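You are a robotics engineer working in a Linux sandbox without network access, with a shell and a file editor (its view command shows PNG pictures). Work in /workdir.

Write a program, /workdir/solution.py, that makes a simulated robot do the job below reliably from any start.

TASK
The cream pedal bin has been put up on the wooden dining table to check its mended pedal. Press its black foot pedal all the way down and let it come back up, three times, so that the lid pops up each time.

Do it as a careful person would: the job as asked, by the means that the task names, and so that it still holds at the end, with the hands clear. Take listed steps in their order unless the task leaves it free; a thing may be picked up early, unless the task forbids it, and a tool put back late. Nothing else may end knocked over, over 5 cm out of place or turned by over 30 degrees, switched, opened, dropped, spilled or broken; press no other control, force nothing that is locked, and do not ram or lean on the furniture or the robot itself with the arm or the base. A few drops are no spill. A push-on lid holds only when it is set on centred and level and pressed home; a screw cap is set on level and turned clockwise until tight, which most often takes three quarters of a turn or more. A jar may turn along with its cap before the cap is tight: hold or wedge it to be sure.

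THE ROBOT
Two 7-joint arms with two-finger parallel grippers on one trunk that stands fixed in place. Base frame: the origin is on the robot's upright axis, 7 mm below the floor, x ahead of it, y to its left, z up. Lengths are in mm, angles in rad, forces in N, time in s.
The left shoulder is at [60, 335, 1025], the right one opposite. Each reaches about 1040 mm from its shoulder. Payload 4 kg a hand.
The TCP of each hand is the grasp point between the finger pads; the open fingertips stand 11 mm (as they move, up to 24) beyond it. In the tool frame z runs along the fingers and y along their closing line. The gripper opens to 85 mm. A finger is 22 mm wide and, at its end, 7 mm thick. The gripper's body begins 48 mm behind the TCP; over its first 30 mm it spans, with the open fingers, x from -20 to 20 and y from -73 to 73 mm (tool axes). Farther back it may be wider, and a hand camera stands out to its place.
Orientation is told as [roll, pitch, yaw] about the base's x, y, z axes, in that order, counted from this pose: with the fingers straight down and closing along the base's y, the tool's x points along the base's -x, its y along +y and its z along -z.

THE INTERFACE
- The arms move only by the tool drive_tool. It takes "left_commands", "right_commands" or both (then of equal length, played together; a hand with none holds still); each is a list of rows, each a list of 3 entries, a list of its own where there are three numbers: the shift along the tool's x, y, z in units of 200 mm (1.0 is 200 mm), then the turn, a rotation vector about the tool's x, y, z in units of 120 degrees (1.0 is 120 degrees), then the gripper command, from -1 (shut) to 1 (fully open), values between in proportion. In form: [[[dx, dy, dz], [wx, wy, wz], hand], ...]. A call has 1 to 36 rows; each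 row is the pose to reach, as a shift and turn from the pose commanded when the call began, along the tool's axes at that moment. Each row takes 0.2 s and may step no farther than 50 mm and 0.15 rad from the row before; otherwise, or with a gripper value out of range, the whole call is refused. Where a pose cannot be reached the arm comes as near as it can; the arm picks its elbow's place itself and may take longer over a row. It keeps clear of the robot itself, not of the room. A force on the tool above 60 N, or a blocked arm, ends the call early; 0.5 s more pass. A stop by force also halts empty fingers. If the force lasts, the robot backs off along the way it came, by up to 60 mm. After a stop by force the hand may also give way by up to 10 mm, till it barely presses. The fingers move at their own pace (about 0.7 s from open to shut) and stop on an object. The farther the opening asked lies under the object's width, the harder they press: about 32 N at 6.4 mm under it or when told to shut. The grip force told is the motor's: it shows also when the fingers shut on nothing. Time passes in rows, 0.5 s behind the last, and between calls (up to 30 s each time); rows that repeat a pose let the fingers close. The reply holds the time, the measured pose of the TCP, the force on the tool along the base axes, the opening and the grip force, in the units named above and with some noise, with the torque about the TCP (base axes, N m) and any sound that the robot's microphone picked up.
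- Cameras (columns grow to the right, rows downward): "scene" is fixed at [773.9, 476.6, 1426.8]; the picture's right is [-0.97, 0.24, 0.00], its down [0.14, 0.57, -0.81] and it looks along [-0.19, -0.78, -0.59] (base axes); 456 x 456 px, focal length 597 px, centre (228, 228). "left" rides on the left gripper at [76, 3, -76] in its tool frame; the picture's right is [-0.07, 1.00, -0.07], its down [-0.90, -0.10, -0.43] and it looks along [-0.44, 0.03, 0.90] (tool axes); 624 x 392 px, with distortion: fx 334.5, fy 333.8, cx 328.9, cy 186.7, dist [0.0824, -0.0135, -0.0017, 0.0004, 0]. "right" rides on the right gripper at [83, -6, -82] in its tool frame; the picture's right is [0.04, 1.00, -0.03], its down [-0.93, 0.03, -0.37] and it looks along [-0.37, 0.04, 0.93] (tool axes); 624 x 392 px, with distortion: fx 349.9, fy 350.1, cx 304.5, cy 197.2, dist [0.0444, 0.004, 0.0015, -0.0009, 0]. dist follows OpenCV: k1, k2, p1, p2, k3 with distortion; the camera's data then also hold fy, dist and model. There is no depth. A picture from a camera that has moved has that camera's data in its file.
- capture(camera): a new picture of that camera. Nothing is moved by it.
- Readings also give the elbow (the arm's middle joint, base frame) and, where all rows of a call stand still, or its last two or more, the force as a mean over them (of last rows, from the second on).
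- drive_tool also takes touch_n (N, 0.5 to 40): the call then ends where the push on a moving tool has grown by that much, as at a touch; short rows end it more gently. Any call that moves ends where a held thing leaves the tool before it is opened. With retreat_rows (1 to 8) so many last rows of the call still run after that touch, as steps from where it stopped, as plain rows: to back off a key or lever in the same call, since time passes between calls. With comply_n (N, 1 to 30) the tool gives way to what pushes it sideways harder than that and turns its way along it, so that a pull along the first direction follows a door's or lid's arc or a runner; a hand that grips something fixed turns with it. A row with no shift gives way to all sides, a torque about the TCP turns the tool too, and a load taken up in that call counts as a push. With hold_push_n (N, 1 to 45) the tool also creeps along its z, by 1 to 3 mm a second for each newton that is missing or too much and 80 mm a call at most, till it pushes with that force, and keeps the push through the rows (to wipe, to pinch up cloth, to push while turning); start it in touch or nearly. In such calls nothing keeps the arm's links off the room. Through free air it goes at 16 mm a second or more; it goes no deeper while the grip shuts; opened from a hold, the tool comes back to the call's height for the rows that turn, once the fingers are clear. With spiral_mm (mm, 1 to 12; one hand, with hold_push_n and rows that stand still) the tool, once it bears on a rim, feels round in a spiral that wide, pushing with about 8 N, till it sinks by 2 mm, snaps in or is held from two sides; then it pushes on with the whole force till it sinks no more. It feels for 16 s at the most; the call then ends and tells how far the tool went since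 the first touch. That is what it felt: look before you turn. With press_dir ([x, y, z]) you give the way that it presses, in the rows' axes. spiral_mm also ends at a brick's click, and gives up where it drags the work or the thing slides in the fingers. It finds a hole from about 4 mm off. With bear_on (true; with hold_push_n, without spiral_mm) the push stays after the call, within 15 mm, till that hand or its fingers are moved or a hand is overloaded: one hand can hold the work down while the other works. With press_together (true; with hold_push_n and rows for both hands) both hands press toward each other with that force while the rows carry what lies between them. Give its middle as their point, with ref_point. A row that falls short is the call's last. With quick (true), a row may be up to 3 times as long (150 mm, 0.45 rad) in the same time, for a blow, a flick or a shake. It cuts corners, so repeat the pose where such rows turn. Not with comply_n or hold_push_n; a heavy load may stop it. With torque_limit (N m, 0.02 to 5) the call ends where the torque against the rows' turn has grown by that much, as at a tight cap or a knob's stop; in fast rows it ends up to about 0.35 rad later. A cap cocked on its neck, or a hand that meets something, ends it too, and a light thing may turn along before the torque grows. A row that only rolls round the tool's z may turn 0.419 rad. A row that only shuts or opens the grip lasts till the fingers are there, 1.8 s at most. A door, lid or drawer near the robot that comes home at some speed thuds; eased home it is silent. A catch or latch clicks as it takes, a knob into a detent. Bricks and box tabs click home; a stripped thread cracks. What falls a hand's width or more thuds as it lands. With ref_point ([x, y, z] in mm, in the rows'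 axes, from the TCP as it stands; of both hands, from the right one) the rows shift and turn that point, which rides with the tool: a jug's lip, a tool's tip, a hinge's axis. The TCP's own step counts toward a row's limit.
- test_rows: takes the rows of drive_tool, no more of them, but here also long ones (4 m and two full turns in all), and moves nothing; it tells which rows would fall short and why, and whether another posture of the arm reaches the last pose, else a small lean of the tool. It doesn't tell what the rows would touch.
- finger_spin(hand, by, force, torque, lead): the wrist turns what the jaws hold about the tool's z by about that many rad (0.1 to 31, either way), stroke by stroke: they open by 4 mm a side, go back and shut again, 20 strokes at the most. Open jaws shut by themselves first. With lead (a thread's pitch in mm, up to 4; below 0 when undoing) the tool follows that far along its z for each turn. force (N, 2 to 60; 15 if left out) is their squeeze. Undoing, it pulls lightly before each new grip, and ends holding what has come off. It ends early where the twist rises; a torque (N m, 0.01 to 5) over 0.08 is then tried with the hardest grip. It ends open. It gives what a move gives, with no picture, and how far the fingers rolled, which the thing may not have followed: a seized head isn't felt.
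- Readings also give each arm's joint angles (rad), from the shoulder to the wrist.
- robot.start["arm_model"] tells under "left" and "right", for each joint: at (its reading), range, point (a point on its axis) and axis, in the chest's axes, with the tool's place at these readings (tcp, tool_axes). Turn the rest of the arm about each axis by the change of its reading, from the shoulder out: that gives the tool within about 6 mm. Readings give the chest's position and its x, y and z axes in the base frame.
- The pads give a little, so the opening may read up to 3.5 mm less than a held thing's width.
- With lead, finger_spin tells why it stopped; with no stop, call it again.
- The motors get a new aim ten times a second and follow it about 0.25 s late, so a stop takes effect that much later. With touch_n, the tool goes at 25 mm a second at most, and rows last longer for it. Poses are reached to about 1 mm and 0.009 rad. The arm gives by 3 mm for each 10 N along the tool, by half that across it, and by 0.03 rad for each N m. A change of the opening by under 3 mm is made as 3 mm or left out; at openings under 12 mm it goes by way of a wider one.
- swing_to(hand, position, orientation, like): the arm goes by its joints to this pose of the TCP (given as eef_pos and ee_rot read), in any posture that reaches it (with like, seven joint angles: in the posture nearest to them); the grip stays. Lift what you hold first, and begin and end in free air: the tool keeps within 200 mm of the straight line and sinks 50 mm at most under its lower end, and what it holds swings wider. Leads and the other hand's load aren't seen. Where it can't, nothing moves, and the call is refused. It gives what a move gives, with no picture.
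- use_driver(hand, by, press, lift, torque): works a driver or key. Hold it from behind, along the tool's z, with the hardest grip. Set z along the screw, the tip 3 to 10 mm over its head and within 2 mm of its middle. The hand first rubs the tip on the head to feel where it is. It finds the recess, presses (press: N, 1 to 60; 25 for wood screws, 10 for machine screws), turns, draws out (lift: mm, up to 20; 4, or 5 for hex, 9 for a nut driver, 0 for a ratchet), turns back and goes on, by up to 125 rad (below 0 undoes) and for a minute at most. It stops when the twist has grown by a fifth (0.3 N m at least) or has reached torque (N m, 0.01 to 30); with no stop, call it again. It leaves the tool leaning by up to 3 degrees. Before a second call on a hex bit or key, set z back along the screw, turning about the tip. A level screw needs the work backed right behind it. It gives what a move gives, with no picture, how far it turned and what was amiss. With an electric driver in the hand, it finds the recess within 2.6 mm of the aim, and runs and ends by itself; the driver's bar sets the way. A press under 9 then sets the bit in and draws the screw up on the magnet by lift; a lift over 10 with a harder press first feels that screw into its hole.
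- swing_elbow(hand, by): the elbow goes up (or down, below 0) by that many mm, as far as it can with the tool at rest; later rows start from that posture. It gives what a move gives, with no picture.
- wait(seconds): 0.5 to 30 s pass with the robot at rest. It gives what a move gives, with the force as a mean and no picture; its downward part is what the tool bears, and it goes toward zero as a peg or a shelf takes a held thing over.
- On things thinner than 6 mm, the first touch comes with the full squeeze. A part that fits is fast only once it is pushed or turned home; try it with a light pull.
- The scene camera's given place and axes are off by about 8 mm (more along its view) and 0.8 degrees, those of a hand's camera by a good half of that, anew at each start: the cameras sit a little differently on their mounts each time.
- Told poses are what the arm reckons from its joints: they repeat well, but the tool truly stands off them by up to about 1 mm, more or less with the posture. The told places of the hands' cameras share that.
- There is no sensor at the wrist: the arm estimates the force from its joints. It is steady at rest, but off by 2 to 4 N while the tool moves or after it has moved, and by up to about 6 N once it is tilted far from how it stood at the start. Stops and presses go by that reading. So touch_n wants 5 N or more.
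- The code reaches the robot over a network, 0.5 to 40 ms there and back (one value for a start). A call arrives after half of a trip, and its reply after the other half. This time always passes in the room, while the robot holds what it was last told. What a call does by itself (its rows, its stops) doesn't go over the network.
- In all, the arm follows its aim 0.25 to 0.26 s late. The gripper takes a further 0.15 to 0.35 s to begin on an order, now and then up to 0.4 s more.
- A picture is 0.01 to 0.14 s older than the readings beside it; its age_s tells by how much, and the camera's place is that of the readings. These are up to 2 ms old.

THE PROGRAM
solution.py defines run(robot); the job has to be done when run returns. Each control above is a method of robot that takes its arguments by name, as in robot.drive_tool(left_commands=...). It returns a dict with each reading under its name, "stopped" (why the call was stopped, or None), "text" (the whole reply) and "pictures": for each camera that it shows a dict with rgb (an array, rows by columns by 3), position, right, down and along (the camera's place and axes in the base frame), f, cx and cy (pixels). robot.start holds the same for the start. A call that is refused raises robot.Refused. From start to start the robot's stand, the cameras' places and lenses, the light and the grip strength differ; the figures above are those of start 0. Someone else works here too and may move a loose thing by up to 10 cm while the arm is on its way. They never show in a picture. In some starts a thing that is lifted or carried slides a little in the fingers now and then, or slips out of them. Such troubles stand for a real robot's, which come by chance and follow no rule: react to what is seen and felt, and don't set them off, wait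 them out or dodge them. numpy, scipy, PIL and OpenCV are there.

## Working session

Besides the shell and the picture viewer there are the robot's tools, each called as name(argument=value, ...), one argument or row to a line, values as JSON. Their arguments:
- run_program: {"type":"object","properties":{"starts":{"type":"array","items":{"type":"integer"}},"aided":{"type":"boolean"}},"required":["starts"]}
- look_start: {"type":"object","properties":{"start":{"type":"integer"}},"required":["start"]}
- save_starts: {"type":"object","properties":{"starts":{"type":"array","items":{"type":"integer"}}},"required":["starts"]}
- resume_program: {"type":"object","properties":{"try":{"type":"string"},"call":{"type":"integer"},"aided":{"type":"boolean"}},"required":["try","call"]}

Start 0 reads:
time_s: 0.0
left_eef_pos: [521.2, 154.0, 1020.1]
left_ee_rot: [0.0, -0.002, 0.0]
left_wrist_force: [0.0, 0.0, 0.0]
left_torque: [0.0, 0.0, 0.0]
left_grip_width: 85.3
left_finger_force: 0.0
left_joint angles: [0.016, 0.531, -0.59, 1.325, 0.291, 1.372, 2.541]
left_elbow: [270.1, 333.0, 1390.0]
right_eef_pos: [450.1, -304.8, 1039.0]
right_ee_rot: [0.0, 0.0, 0.0]
right_wrist_force: [0.0, 0.0, 0.0]
right_torque: [0.0, 0.0, 0.0]
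right_grip_width: 85.3
right_finger_force: 0.0
right_joint angles: [-0.82, 0.66, -1.539, 1.613, 0.661, 1.517, 2.391]
right_elbow: [224.1, -522.9, 1360.9]
chest position: [-0.0, 0.1, 1024.8]
chest axes: [[1.0, 0.0001, 0.0], [-0.0001, 1.0, 0.0], [0.0, 0.0, 1.0]]
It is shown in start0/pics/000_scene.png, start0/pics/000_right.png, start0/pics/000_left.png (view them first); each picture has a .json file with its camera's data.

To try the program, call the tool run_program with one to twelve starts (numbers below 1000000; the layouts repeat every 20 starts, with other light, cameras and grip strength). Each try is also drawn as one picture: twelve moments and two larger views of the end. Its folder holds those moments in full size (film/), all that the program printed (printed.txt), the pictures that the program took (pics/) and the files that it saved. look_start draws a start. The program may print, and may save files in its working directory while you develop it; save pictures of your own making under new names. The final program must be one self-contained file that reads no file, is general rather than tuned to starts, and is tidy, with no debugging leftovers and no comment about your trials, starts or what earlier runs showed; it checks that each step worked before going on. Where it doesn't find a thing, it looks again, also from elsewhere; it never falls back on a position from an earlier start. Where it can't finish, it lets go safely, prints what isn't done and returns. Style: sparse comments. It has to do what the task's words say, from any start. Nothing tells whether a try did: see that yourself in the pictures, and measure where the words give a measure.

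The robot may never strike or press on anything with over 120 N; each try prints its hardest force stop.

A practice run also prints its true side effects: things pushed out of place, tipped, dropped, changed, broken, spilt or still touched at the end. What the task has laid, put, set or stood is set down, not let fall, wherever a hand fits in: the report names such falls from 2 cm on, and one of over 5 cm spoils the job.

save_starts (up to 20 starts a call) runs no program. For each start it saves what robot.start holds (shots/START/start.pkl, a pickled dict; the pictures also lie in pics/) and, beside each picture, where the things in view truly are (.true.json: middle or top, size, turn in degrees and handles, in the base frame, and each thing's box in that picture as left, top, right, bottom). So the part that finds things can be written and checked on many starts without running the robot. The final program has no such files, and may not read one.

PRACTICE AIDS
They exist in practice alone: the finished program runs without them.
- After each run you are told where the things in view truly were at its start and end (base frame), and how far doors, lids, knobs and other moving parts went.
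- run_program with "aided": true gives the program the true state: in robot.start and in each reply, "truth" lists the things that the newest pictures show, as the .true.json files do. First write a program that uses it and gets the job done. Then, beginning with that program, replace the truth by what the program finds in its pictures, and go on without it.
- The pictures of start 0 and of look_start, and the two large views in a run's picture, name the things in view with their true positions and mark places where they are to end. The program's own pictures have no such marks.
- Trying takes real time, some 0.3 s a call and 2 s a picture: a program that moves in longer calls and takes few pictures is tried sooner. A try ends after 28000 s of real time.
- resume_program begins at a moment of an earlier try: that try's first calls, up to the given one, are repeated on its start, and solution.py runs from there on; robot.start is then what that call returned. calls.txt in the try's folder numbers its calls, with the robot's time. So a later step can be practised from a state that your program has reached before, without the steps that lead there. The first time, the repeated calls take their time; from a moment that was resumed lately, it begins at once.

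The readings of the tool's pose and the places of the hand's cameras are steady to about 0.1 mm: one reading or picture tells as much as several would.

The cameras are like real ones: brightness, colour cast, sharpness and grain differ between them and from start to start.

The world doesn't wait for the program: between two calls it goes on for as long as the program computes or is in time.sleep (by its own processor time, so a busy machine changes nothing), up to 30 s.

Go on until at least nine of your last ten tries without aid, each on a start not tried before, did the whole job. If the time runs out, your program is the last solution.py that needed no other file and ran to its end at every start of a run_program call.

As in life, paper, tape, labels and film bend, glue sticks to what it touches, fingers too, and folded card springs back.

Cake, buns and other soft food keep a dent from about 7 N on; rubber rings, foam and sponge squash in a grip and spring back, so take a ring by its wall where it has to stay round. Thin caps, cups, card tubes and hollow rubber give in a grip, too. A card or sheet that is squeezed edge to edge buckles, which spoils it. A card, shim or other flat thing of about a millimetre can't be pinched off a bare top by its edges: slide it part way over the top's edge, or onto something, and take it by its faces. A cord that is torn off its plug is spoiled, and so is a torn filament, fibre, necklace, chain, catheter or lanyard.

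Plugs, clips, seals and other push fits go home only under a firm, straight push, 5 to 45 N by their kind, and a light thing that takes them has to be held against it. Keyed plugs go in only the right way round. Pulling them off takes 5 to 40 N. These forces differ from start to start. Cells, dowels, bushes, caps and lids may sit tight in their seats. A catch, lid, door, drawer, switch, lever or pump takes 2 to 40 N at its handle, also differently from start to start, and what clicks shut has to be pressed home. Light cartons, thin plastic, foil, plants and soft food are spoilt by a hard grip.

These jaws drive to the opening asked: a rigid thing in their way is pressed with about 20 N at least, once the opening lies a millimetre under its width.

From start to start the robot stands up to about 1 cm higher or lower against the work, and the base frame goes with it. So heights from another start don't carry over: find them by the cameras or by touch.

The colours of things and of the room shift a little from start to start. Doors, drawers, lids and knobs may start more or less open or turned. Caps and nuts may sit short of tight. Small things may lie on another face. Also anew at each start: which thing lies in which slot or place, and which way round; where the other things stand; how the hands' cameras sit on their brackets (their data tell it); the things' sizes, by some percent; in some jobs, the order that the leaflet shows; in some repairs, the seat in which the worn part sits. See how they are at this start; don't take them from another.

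```bash
cd /workdir; ls -laR . | head -50; cat start0/pics/*.json
```

```text
.:
total 16
drwxr-xr-x  4 agent agent 4096 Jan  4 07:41 .
drwxr-xr-x 22 root  root  4096 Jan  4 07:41 ..
drwxr-xr-x  2 agent agent 4096 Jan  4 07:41 pics
drwxr-xr-x  3 agent agent 4096 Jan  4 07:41 start0

./pics:
total 8
drwxr-xr-x 2 agent agent 4096 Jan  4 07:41 .
drwxr-xr-x 4 agent agent 4096 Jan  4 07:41 ..

./start0:
total 12
drwxr-xr-x 3 agent agent 4096 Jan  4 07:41 .
drwxr-xr-x 4 agent agent 4096 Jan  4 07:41 ..
drwxr-xr-x 2 agent agent 4096 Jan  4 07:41 pics

./start0/pics:
total 1096
drwxr-xr-x 2 agent agent   4096 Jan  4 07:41 .
drwxr-xr-x 3 agent agent   4096 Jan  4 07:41 ..
-rw-r--r-- 1 agent agent    273 Jan  1  1970 000_left.json
-rw-r--r-- 1 agent agent 378129 Jan  1  1970 000_left.png
-rw-r--r-- 1 agent agent    273 Jan  1  1970 000_right.json
-rw-r--r-- 1 agent agent 385996 Jan  1  1970 000_right.png
-rw-r--r-- 1 agent agent    196 Jan  1  1970 000_scene.json
-rw-r--r-- 1 agent agent 331165 Jan  1  1970 000_scene.png
{"position": [445.8, 155.7, 1096.5], "right": [0.0725, 0.9951, 0.0667], "down": [0.8951, -0.0945, 0.4357], "along": [0.4399, 0.0281, -0.8976], "f": 334.5, "cx": 328.9, "cy": 186.7, "fy": 333.8, "dist": [0.0824, -0.0135, -0.0017, 0.0004, 0], "model": "radial", "age_s": 0.1}{"position": [365.6, -311.8, 1121.0], "right": [-0.042, 0.9987, 0.0273], "down": [0.9272, 0.0287, 0.3734], "along": [0.3722, 0.0409, -0.9273], "f": 349.9, "cx": 304.5, "cy": 197.2, "fy": 350.1, "dist": [0.0444, 0.004, 0.0015, -0.0009, 0], "model": "radial", "age_s": 0.113}{"position": [773.9, 476.6, 1426.8], "right": [-0.9712, 0.2384, 0.0], "down": [0.1408, 0.5736, -0.8069], "along": [-0.1924, -0.7837, -0.5907], "f": 596.9, "cx": 228.0, "cy": 228.0, "age_s": 0.125}
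```

View /workdir/start0/pics/000_scene.png

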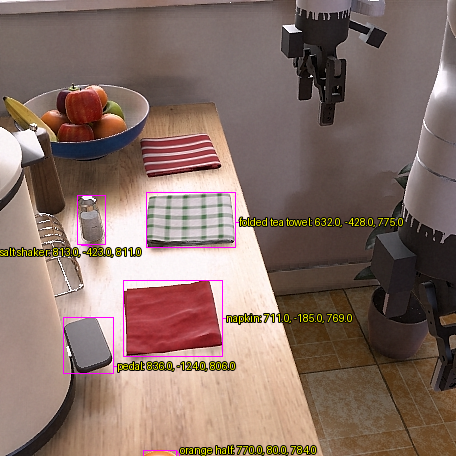

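View /workdir/start0/pics/000_right.png

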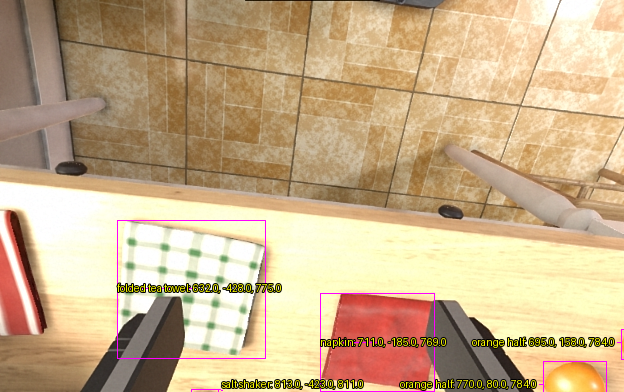

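View /workdir/start0/pics/000_left.png

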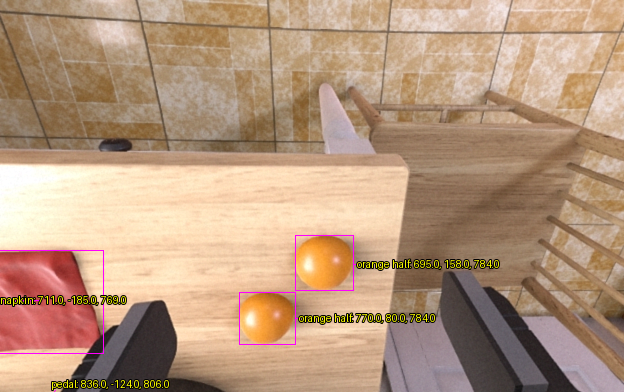

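save_starts(
  starts=[0,1,2,3,4,5,6,7,8,9,10,11,12,13,14,15,16,17,18,19],
)

```text
shots/0: start.pkl, pics/000_scene.true.json, pics/000_right.true.json, pics/000_left.true.json
shots/1: start.pkl, pics/000_scene.true.json, pics/000_right.true.json, pics/000_left.true.json
shots/2: start.pkl, pics/000_scene.true.json, pics/000_right.true.json, pics/000_left.true.json
shots/3: start.pkl, pics/000_scene.true.json, pics/000_right.true.json, pics/000_left.true.json
shots/4: start.pkl, pics/000_scene.true.json, pics/000_right.true.json, pics/000_left.true.json
shots/5: start.pkl, pics/000_scene.true.json, pics/000_right.true.json, pics/000_left.true.json
shots/6: start.pkl, pics/000_scene.true.json, pics/000_right.true.json, pics/000_left.true.json
shots/7: start.pkl, pics/000_scene.true.json, pics/000_right.true.json, pics/000_left.true.json
shots/8: start.pkl, pics/000_scene.true.json, pics/000_right.true.json, pics/000_left.true.json
shots/9: start.pkl, pics/000_scene.true.json, pics/000_right.true.json, pics/000_left.true.json
shots/10: start.pkl, pics/000_scene.true.json, pics/000_right.true.json, pics/000_left.true.json
shots/11: start.pkl, pics/000_scene.true.json, pics/000_right.true.json, pics/000_left.true.json
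shots/12: start.pkl, pics/000_scene.true.json, pics/000_right.true.json, pics/000_left.true.json
shots/13: start.pkl, pics/000_scene.true.json, pics/000_right.true.json, pics/000_left.true.json
shots/14: start.pkl, pics/000_scene.true.json, pics/000_right.true.json, pics/000_left.true.json
shots/15: start.pkl, pics/000_scene.true.json, pics/000_right.true.json, pics/000_left.true.json
shots/16: start.pkl, pics/000_scene.true.json, pics/000_right.true.json, pics/000_left.true.json
shots/17: start.pkl, pics/000_scene.true.json, pics/000_right.true.json, pics/000_left.true.json
shots/18: start.pkl, pics/000_scene.true.json, pics/000_right.true.json, pics/000_left.true.json
shots/19: start.pkl, pics/000_scene.true.json, pics/000_right.true.json, pics/000_left.true.json
```

```bash
cd /workdir; ls shots/0 shots/0/pics; cat shots/0/pics/000_scene.true.json; echo; python3 -c "
import pickle
d=pickle.load(open('shots/0/start.pkl','rb'))
for k,v in d.items():
    if k=='pictures':
        for c,p in v.items(): print(c,{a:(b if a!='rgb' else b.shape) for a,b in p.items()})
    else: print(k,repr(v))
"
python3 -c "
import pickle,numpy as np
from PIL import Image
ims=[pickle.load(open(f'shots/{i}/start.pkl','rb'))['pictures']['scene']['rgb'] for i in range(20)]
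for k in range(2):
    a=ims[k*10:k*10+10]+[np.zeros_like(ims[0])]*2
    Image.fromarray(np.vstack([np.hstack(a[r*4:r*4+4]) for r in range(3)])).save(f'pics/scenes{k}.png')
"; nproc; python3 -c "import cv2,scipy;print(cv2.__version__,scipy.__version__)"
```

```text
shots/0:
pics
start.pkl

shots/0/pics:
000_left.json
000_left.png
000_left.true.json
000_right.json
000_right.png
000_right.true.json
000_scene.json
000_scene.png
000_scene.true.json
{"time_s": 0.0, "things": [{"name": "pedal", "centre": [836.0, -124.0, 806.0], "handles": [[833.0, -124.0, 811.0]], "moves": "turns", "axis": [0.19, -0.98, 0.0], "pivot": [1076.0, -77.0, 803.0], "now": -0.0, "shut_open": [0.0, 6.0], "box": [63, 317, 113, 373]}, {"name": "orange half", "centre": [695.0, 158.0, 784.0], "size": [70.0, 70.0, 33.0], "yaw": 71.0, "tilt": 0, "foot_top_z": [767.0, 800.0]}, {"name": "folded tea towel", "centre": [632.0, -428.0, 775.0], "size": [158.0, 164.0, 17.0], "yaw": 79.0, "tilt": 0, "foot_top_z": [766.0, 784.0], "box": [146, 192, 235, 247]}, {"name": "orange half", "centre": [770.0, 80.0, 784.0], "size": [70.0, 70.0, 33.0], "yaw": 40.0, "tilt": 0, "foot_top_z": [767.0, 800.0], "box": [143, 450, 176, 456]}, {"name": "napkin", "centre": [711.0, -185.0, 769.0], "corners": [[647.0, -108.0, 769.0], [634.0, -246.0, 768.0], [774.0, -263.0, 768.0], [785.0, -121.0, 776.0]], "top_z": 776.0, "own_corners": [[774.0, -263.0, 768.0], [776.0, -257.0, 769.0], [772.0, -257.0, 770.0], [770.0, -259.0, 771.0]], "lies_open": 0.27, "box": [123, 280, 222, 356]}, {"name": "salt shaker", "centre": [813.0, -423.0, 811.0], "size": [42.0, 42.0, 88.0], "yaw": 79.0, "tilt": 0, "foot_top_z": [767.0, 855.0], "box": [77, 195, 105, 244]}]}
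stopped None
text 'time_s: 0.0\nleft_eef_pos: [521.2, 154.0, 1020.1]\nleft_ee_rot: [0.0, -0.002, 0.0]\nleft_wrist_force: [0.0, 0.0, 0.0]\nleft_torque: [0.0, 0.0, 0.0]\nleft_grip_width: 85.3\nleft_finger_force: 0.0\nleft_joint angles: [0.016, 0.531, -0.59, 1.325, 0.291, 1.372, 2.541]\nleft_elbow: [270.1, 333.0, 1390.0]\nright_eef_pos: [450.1, -304.8, 1039.0]\nright_ee_rot: [0.0, 0.0, 0.0]\nright_wrist_force: [0.0, 0.0, 0.0]\nright_torque: [0.0, 0.0, 0.0]\nright_grip_width: 85.3\nright_finger_force: 0.0\nright_joint angles: [-0.82, 0.66, -1.539, 1.613, 0.661, 1.517, 2.391]\nright_elbow: [224.1, -522.9, 1360.9]\nchest position: [-0.0, 0.1, 1024.8]\nchest axes: [[1.0, 0.0001, 0.0], [-0.0001, 1.0, 0.0], [0.0, 0.0, 1.0]]'
time_s 0.0
left_eef_pos [521.2, 154.0, 1020.1]
left_ee_rot [0.0, -0.002, 0.0]
left_wrist_force [0.0, 0.0, 0.0]
left_torque [0.0, 0.0, 0.0]
left_grip_width 85.3
left_finger_force 0.0
left_joint angles [0.016, 0.531, -0.59, 1.325, 0.291, 1.372, 2.541]
left_elbow [270.1, 333.0, 1390.0]
right_eef_pos [450.1, -304.8, 1039.0]
right_ee_rot [0.0, 0.0, 0.0]
right_wrist_force [0.0, 0.0, 0.0]
right_torque [0.0, 0.0, 0.0]
right_grip_width 85.3
right_finger_force 0.0
right_joint angles [-0.82, 0.66, -1.539, 1.613, 0.661, 1.517, 2.391]
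right_elbow [224.1, -522.9, 1360.9]
chest position [-0.0, 0.1, 1024.8]
chest axes [[1.0, 0.0001, 0.0], [-0.0001, 1.0, 0.0], [0.0, 0.0, 1.0]]
scene {'position': array([ 773.9,  476.6, 1426.8]), 'right': array([-0.9712,  0.2384,  0.    ]), 'down': array([ 0.1408,  0.5736, -0.8069]), 'along': array([-0.1924, -0.7837, -0.5907]), 'f': 596.9, 'cx': 228.0, 'cy': 228.0, 'age_s': 0.125, 'rgb': (456, 456, 3)}
right {'position': array([ 365.6, -311.8, 1121. ]), 'right': array([-0.042 ,  0.9987,  0.0273]), 'down': array([0.9272, 0.0287, 0.3734]), 'along': array([ 0.3722,  0.0409, -0.9273]), 'f': 349.9, 'cx': 304.5, 'cy': 197.2, 'fy': 350.1, 'dist': array([ 0.0444,  0.004 ,  0.0015, -0.0009,  0.    ]), 'model': 'radial', 'age_s': 0.113, 'rgb': (392, 624, 3)}
left {'position': array([ 445.8,  155.7, 1096.5]), 'right': array([0.0725, 0.9951, 0.0667]), 'down': array([ 0.8951, -0.0945,  0.4357]), 'along': array([ 0.4399,  0.0281, -0.8976]), 'f': 334.5, 'cx': 328.9, 'cy': 186.7, 'fy': 333.8, 'dist': array([ 0.0824, -0.0135, -0.0017,  0.0004,  0.    ]), 'model': 'radial', 'age_s': 0.1, 'rgb': (392, 624, 3)}
arm_model {'left': {'at': [0.01571, 0.52988, -0.59044, 1.32453, 0.2913, 1.37148, 2.54207], 'range': [[-3.05433, 3.05433], [-2.19911, 2.19911], [-3.05433, 3.05433], [0.03491, 2.53073], [-3.05433, 3.05433], [-2.04204, 2.04204], [-3.05433, 3.05433]], 'point': [[60.0, 330.0, -128.4], [60.1, 335.4, 0.0], [166.5, 340.1, 181.5], [269.7, 333.2, 364.9], [435.3, 212.7, 325.6], [521.0, 154.0, 304.8], [521.1, 153.8, 137.3]], 'axis': [[0.0, 0.0, -1.0], [0.0157, 0.9999, 0.0], [0.5054, -0.0079, 0.8629], [0.4934, 0.823, -0.2814], [0.8098, -0.5527, -0.1969], [0.5638, 0.8259, 0.0002], [0.001, -0.0005, -1.0]], 'slides': [False, False, False, False, False, False, False], 'tcp': [521.2, 153.7, -4.7], 'tool_axes':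 [[-1.0, -0.0006, -0.001], [-0.0006, 1.0, -0.0005], [0.001, -0.0005, -1.0]]}, 'right': {'at': [-0.82083, 0.65991, -1.53903, 1.61321, 0.66131, 1.51756, 2.39058], 'range': [[-3.05433, 3.05433], [-2.19911, 2.19911], [-3.05433, 3.05433], [0.03491, 2.53073], [-3.05433, 3.05433], [-2.04204, 2.04204], [-3.05433, 3.05433]], 'point': [[60.0, -330.0, -128.4], [56.1, -333.7, 0.0], [139.3, -432.4, 166.2], [223.9, -522.9, 336.3], [372.8, -377.1, 329.2], [450.0, -304.8, 323.6], [450.0, -304.7, 156.1]], 'axis': [[0.0, 0.0, 1.0], [0.7317, 0.6816, 0.0], [-0.4178, 0.4485, -0.7901], [-0.515, 0.5995, 0.6127], [-0.73, -0.6814, 0.053], [-0.6824, 0.731, -0.0007], [-0.0006, 0.0004, 1.0]], 'slides': [False, False, False, False, False, False, False], 'tcp': [450.1, -304.7, 14.1], 'tool_axes': [[-1.0, 0.0001, -0.0006], [0.0001, 1.0, -0.0004], [0.0006, -0.0004, -1.0]]}}
2
4.12.0 1.16.1
```

View /workdir/pics/scenes0.png

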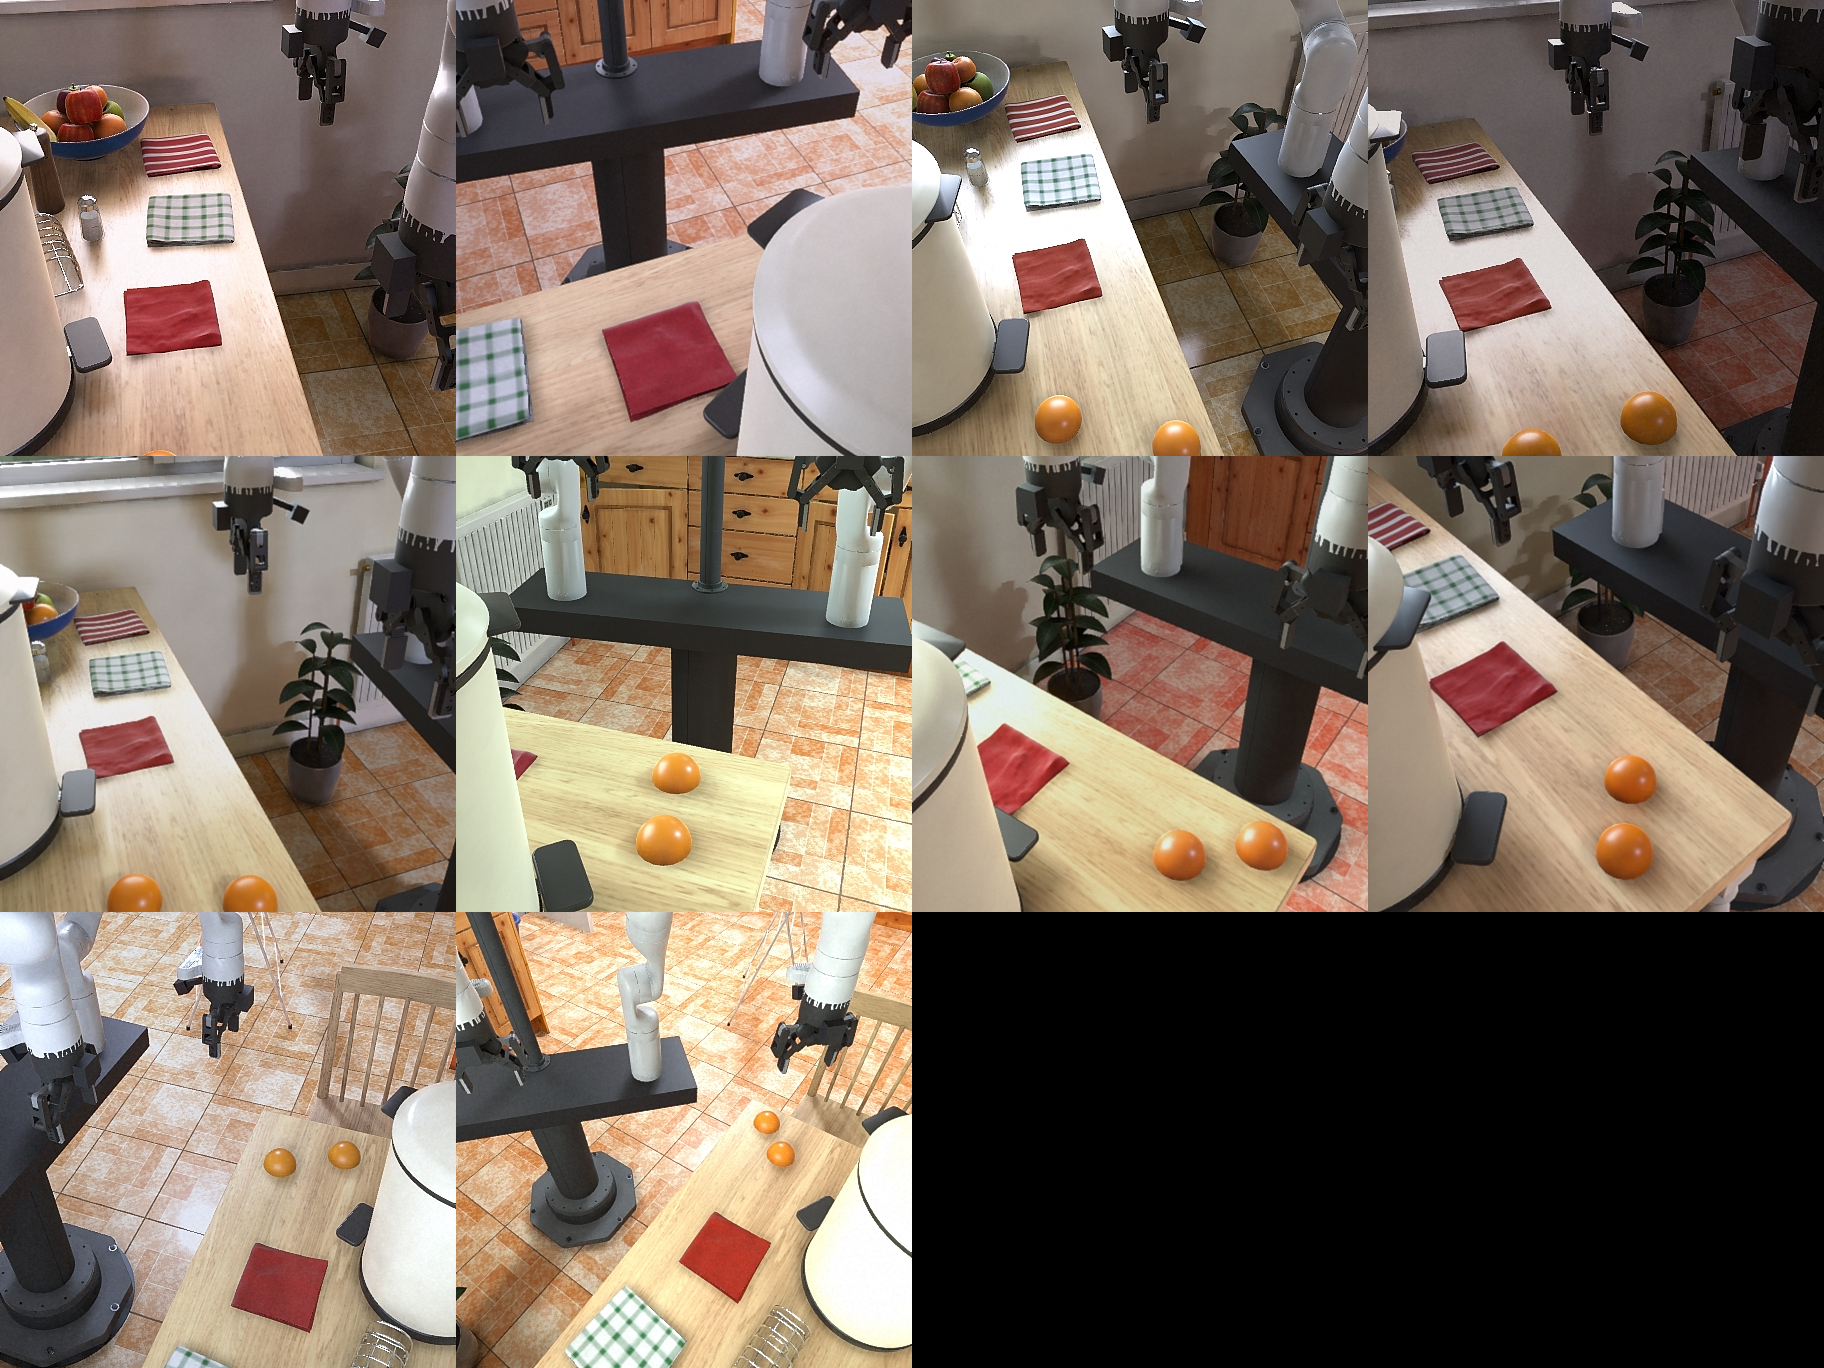

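View /workdir/pics/scenes1.png

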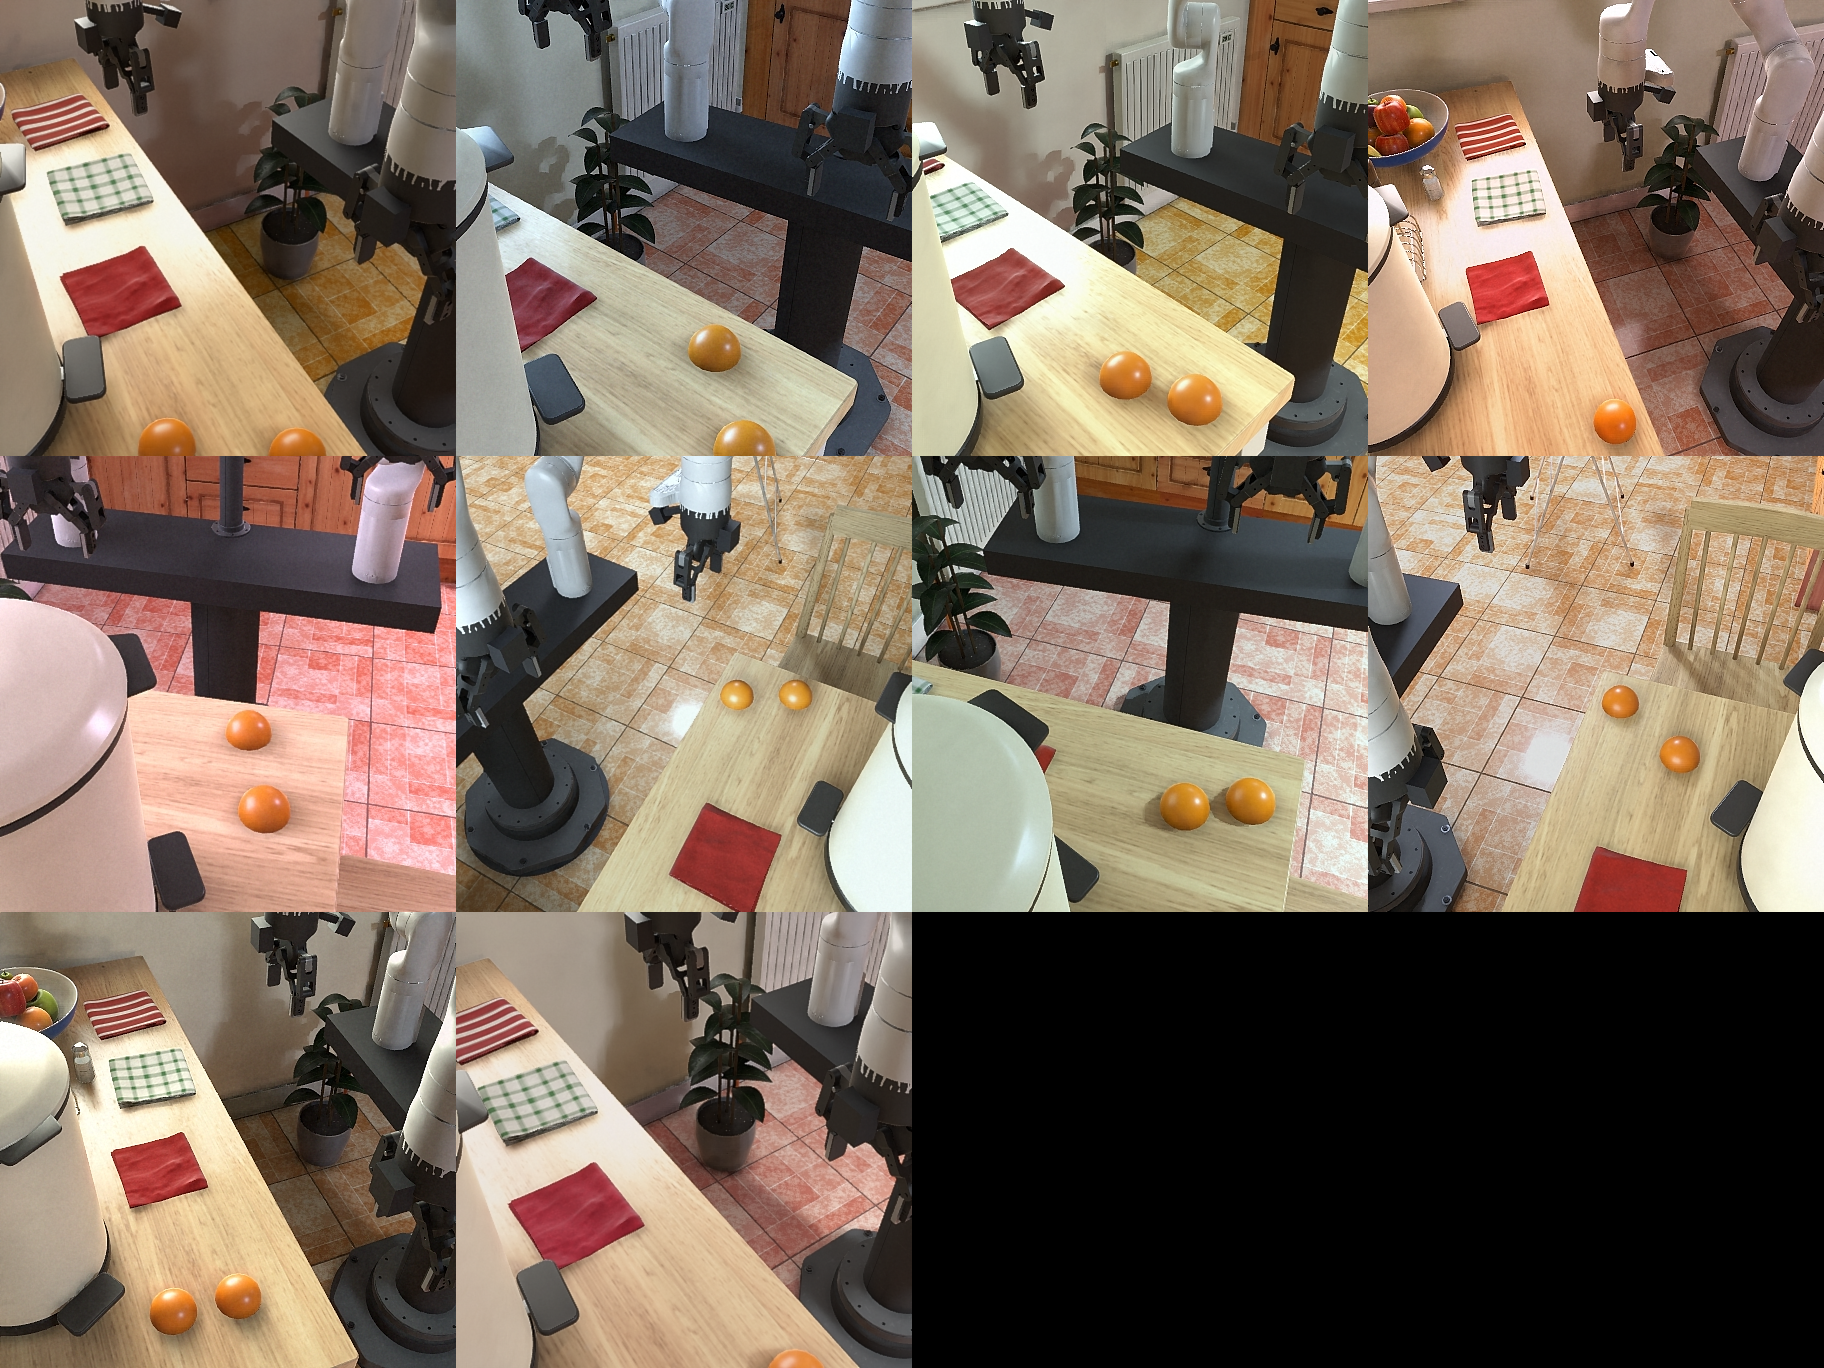

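```bash
cd /workdir; python3 -c "
import json,pickle,numpy as np
names=set()
for i in range(20):
    d=pickle.load(open(f'shots/{i}/start.pkl','rb'))
    th={}
    for c in ['scene','left','right']:
        for t in json.load(open(f'shots/{i}/pics/000_{c}.true.json'))['things']:
            t.pop('box',None)
            th[(t['name'],tuple(t.get('centre',[])))]=t
    print(i,d['left_eef_pos'],d['right_eef_pos'],d['left_ee_rot'],d['right_ee_rot'],d['pictures']['scene']['position'])
    for (n,_),t in th.items():
        names.add(n)
        if n=='pedal':
            v=np.array(t['pivot'])-t['centre']
            print('    pedal',t['centre'],t['handles'],t['pivot'],round(np.degrees(np.arctan2(v[1],v[0]))),round(np.linalg.norm(v)),t['now'],t['shut_open'])
        elif 'bin' in n or 'lid' in n: print('   ',t)
        elif 'orange' in n: print('    or',t['centre'],t['foot_top_z'])
print(names)
"
python3 -c "
import pickle,numpy as np
from PIL import Image
for c in ['left','right']:
    ims=[pickle.load(open(f'shots/{i}/start.pkl','rb'))['pictures'][c]['rgb'] for i in range(20)]
    print(set(i.shape for i in ims))
    ims=[np.array(Image.fromarray(i).resize((468,294))) for i in ims]
    Image.fromarray(np.vstack([np.hstack(ims[r*4:r*4+4]) for r in range(5)])).save(f'pics/{c}s.png')
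"
```

```text
0 [521.2, 154.0, 1020.1] [450.1, -304.8, 1039.0] [0.0, -0.002, 0.0] [0.0, 0.0, 0.0] [ 773.9  476.6 1426.8]
    pedal [836.0, -124.0, 806.0] [[833.0, -124.0, 811.0]] [1076.0, -77.0, 803.0] 11 245 -0.0 [0.0, 6.0]
    or [695.0, 158.0, 784.0] [767.0, 800.0]
    or [770.0, 80.0, 784.0] [767.0, 800.0]
1 [491.3, 232.5, 1030.3] [501.6, -210.0, 1033.5] [-0.002, 0.0, 0.0] [0.0, 0.0, 0.002] [1115.  -169.4 1444.3]
    pedal [786.0, -3.0, 793.0] [[784.0, -5.0, 798.0]] [998.0, 119.0, 790.0] 30 245 -0.0 [0.0, 6.0]
    or [580.0, 291.0, 770.0] [754.0, 787.0]
    or [673.0, 206.0, 770.0] [754.0, 787.0]
2 [428.0, 168.6, 1063.3] [486.3, -242.5, 1066.0] [0.0, 0.0, 0.0] [0.0, -0.002, 0.0] [ 740.3  407.8 1510.6]
    pedal [776.0, -58.0, 804.0] [[773.0, -57.0, 809.0]] [1008.0, -137.0, 801.0] -19 245 -0.0 [0.0, 6.0]
    or [593.0, 165.0, 782.0] [765.0, 798.0]
    or [739.0, 66.0, 782.0] [765.0, 798.0]
3 [469.0, 275.5, 1086.1] [524.0, -146.2, 989.4] [0.0, -0.002, 0.0] [-0.005, -0.003, 0.004] [ 789.6  696.2 1321.4]
    pedal [792.0, 110.0, 791.0] [[789.0, 110.0, 796.0]] [1036.0, 88.0, 788.0] -5 245 -0.0 [0.0, 6.0]
    or [571.0, 253.0, 768.0] [752.0, 785.0]
    or [718.0, 264.0, 768.0] [752.0, 785.0]
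4 [468.2, 276.3, 1072.7] [520.6, -155.3, 1029.7] [0.002, -0.002, -0.002] [0.0, -0.003, 0.004] [ 753.4  687.  1351.2]
    pedal [823.0, 31.0, 793.0] [[820.0, 32.0, 798.0]] [1067.0, 20.0, 790.0] -3 244 -0.0 [0.0, 6.0]
    or [620.0, 247.0, 770.0] [754.0, 787.0]
    or [760.0, 211.0, 770.0] [754.0, 787.0]
5 [474.9, 264.6, 1070.1] [432.9, -152.5, 1080.5] [0.0, 0.0, 0.0] [0.0, 0.0, 0.0] [1332.4  232.2 1321.5]
    pedal [911.0, 7.0, 798.0] [[909.0, 9.0, 803.0]] [1052.0, -193.0, 795.0] -55 245 -0.0 [0.0, 6.0]
    or [683.0, 82.0, 776.0] [759.0, 792.0]
6 [502.4, 207.7, 1006.1] [504.5, -201.9, 999.4] [0.0, 0.0, 0.0] [0.0, 0.0, 0.0] [1054.   356.4 1403.1]
    pedal [811.0, -49.0, 789.0] [[808.0, -49.0, 794.0]] [1055.0, -30.0, 786.0] 4 245 -0.0 [0.0, 6.0]
    or [607.0, 219.0, 767.0] [750.0, 783.0]
    or [683.0, 140.0, 767.0] [750.0, 783.0]
7 [499.2, 214.6, 1048.1] [508.0, -192.6, 1026.8] [0.0, 0.0, 0.0] [0.0, 0.0, -0.002] [ 870.9  380.1 1433.2]
    pedal [699.0, 9.0, 792.0] [[697.0, 12.0, 797.0]] [855.0, -179.0, 789.0] -50 244 -0.0 [0.0, 6.0]
    or [587.0, 137.0, 769.0] [753.0, 786.0]
    {'name': 'pedal bin lid', 'centre': [794.0, -105.0, 1116.0], 'handles': [[707.0, -1.0, 1104.0]], 'moves': 'turns', 'axis': [0.77, 0.64, 0.0], 'pivot': [874.0, -203.0, 1102.0], 'now': -0.0, 'shut_open': [0.0, 94.0]}
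    or [507.0, 72.0, 769.0] [753.0, 786.0]
    {'name': 'pedal bin', 'centre': [794.0, -106.0, 925.0], 'size': [250.0, 250.0, 345.0], 'yaw': -140.0, 'tilt': 0, 'foot_top_z': [753.0, 1098.0]}
8 [516.2, 167.8, 998.8] [419.4, -188.7, 1071.5] [0.0, 0.002, 0.0] [-0.002, 0.0, 0.0] [ 910.  -730.7 1719. ]
    pedal [855.0, -3.0, 790.0] [[852.0, -2.0, 795.0]] [1090.0, -72.0, 787.0] -16 245 -0.0 [0.0, 6.0]
    or [661.0, 117.0, 767.0] [751.0, 784.0]
    or [780.0, 189.0, 767.0] [751.0, 784.0]
9 [465.6, 591.2, 1059.7] [375.7, 18.0, 1052.0] [0.0, -0.002, -0.002] [0.0, 0.0, 0.0] [ 981.7  237.3 1566.9]
    pedal [650.0, 604.0, 804.0] [[647.0, 604.0, 809.0]] [886.0, 671.0, 801.0] 16 245 -0.0 [0.0, 6.0]
    or [464.0, 598.0, 781.0] [765.0, 798.0]
    or [360.0, 600.0, 781.0] [765.0, 798.0]
    {'name': 'pedal bin lid', 'centre': [794.0, 645.0, 1128.0], 'handles': [[663.0, 608.0, 1116.0]], 'moves': 'turns', 'axis': [-0.27, 0.96, 0.0], 'pivot': [915.0, 679.0, 1114.0], 'now': -0.0, 'shut_open': [0.0, 94.0]}
    {'name': 'pedal bin', 'centre': [795.0, 645.0, 937.0], 'size': [250.0, 250.0, 345.0], 'yaw': -74.0, 'tilt': 0, 'foot_top_z': [765.0, 1110.0]}
10 [514.5, 176.1, 1014.7] [550.0, -332.8, 985.4] [-0.002, -0.001, 0.002] [0.0, 0.0, 0.002] [ 872.4  401.6 1437.6]
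    pedal [769.0, -59.0, 796.0] [[767.0, -58.0, 801.0]] [999.0, -144.0, 793.0] -20 245 -0.0 [0.0, 6.0]
    or [606.0, 170.0, 774.0] [757.0, 790.0]
    or [728.0, 73.0, 774.0] [757.0, 790.0]
    {'name': 'pedal bin lid', 'centre': [909.0, -111.0, 1121.0], 'handles': [[782.0, -64.0, 1108.0]], 'moves': 'turns', 'axis': [0.35, 0.94, 0.0], 'pivot': [1027.0, -154.0, 1106.0], 'now': -0.0, 'shut_open': [0.0, 94.0]}
    {'name': 'pedal bin', 'centre': [910.0, -111.0, 930.0], 'size': [250.0, 250.0, 345.0], 'yaw': -110.0, 'tilt': 0, 'foot_top_z': [757.0, 1102.0]}
11 [515.1, 174.2, 995.8] [469.3, -273.1, 1067.1] [0.0, -0.002, 0.001] [0.0, 0.0, 0.002] [1101.5  319.3 1363.4]
    pedal [794.0, -50.0, 809.0] [[792.0, -49.0, 814.0]] [1013.0, -160.0, 806.0] -27 245 -0.0 [0.0, 6.0]
    or [614.0, 62.0, 786.0] [770.0, 803.0]
    or [726.0, 165.0, 786.0] [770.0, 803.0]
12 [512.5, 180.0, 989.1] [528.3, -361.6, 1008.7] [0.0, 0.0, -0.002] [0.0, 0.0, 0.0] [1071.7  375.5 1352.2]
    pedal [806.0, -95.0, 799.0] [[803.0, -94.0, 804.0]] [1031.0, -191.0, 796.0] -23 245 -0.0 [0.0, 6.0]
    or [665.0, 112.0, 777.0] [760.0, 793.0]
    or [691.0, 19.0, 777.0] [760.0, 793.0]
13 [431.5, 158.7, 1060.0] [496.0, -223.3, 1003.8] [0.0, 0.0, 0.0] [0.002, -0.002, 0.0] [ 769.9  403.4 1539.4]
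    pedal [847.0, -94.0, 804.0] [[844.0, -94.0, 809.0]] [1086.0, -42.0, 801.0] 12 245 -0.0 [0.0, 6.0]
    or [643.0, 147.0, 782.0] [765.0, 798.0]
14 [439.7, 319.1, 1076.3] [529.9, -118.0, 1005.4] [0.0, 0.0, 0.0] [0.0, 0.002, -0.002] [1215.1  273.1 1430.9]
    pedal [849.0, 130.0, 793.0] [[848.0, 133.0, 798.0]] [981.0, -77.0, 790.0] -57 246 -0.0 [0.0, 6.0]
    or [584.0, 165.0, 770.0] [754.0, 787.0]
    or [718.0, 213.0, 770.0] [754.0, 787.0]
    {'name': 'pedal bin lid', 'centre': [930.0, 4.0, 1117.0], 'handles': [[856.0, 119.0, 1105.0]], 'moves': 'turns', 'axis': [0.84, 0.54, 0.0], 'pivot': [997.0, -102.0, 1103.0], 'now': -0.0, 'shut_open': [0.0, 94.0]}
15 [501.9, 209.1, 1023.1] [430.4, -162.0, 1071.8] [0.0, 0.0, 0.002] [0.0, 0.0, 0.003] [ 818.9 -367.4 1539.6]
    pedal [826.0, 47.0, 797.0] [[823.0, 47.0, 802.0]] [1071.0, 37.0, 794.0] -2 245 -0.0 [0.0, 6.0]
    or [589.0, 212.0, 775.0] [758.0, 791.0]
    or [692.0, 275.0, 775.0] [758.0, 791.0]
16 [449.1, 99.6, 1074.5] [480.4, -254.4, 1076.3] [0.0, 0.0, 0.002] [0.0, -0.002, -0.002] [1083.1   67.4 1485.8]
    pedal [809.0, -85.0, 799.0] [[807.0, -84.0, 804.0]] [1029.0, -193.0, 796.0] -26 245 -0.0 [0.0, 6.0]
    or [646.0, 136.0, 777.0] [760.0, 793.0]
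    or [675.0, 48.0, 777.0] [760.0, 793.0]
17 [411.0, 205.6, 1088.3] [484.8, -246.4, 1011.6] [0.0, 0.0, 0.0] [0.003, 0.0, -0.003] [ 759.5 -485.  1575.2]
    pedal [847.0, 2.0, 804.0] [[844.0, 3.0, 809.0]] [1069.0, -101.0, 801.0] -25 245 -0.0 [0.0, 6.0]
    or [619.0, 187.0, 782.0] [765.0, 798.0]
18 [502.2, 338.4, 1053.0] [444.8, -116.5, 1058.1] [0.0, 0.0, 0.0] [0.002, 0.0, 0.0] [ 778.2  586.8 1522.8]
    pedal [828.0, 150.0, 793.0] [[826.0, 153.0, 798.0]] [960.0, -56.0, 790.0] -57 245 -0.0 [0.0, 6.0]
    or [622.0, 187.0, 771.0] [754.0, 787.0]
    or [720.0, 180.0, 771.0] [754.0, 787.0]
19 [508.5, 191.0, 998.9] [512.4, -180.9, 1006.9] [0.0, 0.0, 0.0] [0.0, 0.0, 0.0] [ 867.2  448.5 1442.5]
    pedal [806.0, 28.0, 806.0] [[803.0, 28.0, 811.0]] [1051.0, 24.0, 803.0] -1 245 -0.0 [0.0, 6.0]
    or [604.0, 248.0, 784.0] [767.0, 800.0]
    or [775.0, 212.0, 784.0] [767.0, 800.0]
{'apple', 'folded tea towel', 'pedal bin', 'pepper mill', 'napkin', 'pedal', 'orange half', 'salt shaker', 'pedal bin lid', 'toast rack'}
{(392, 624, 3)}
{(392, 624, 3)}
```

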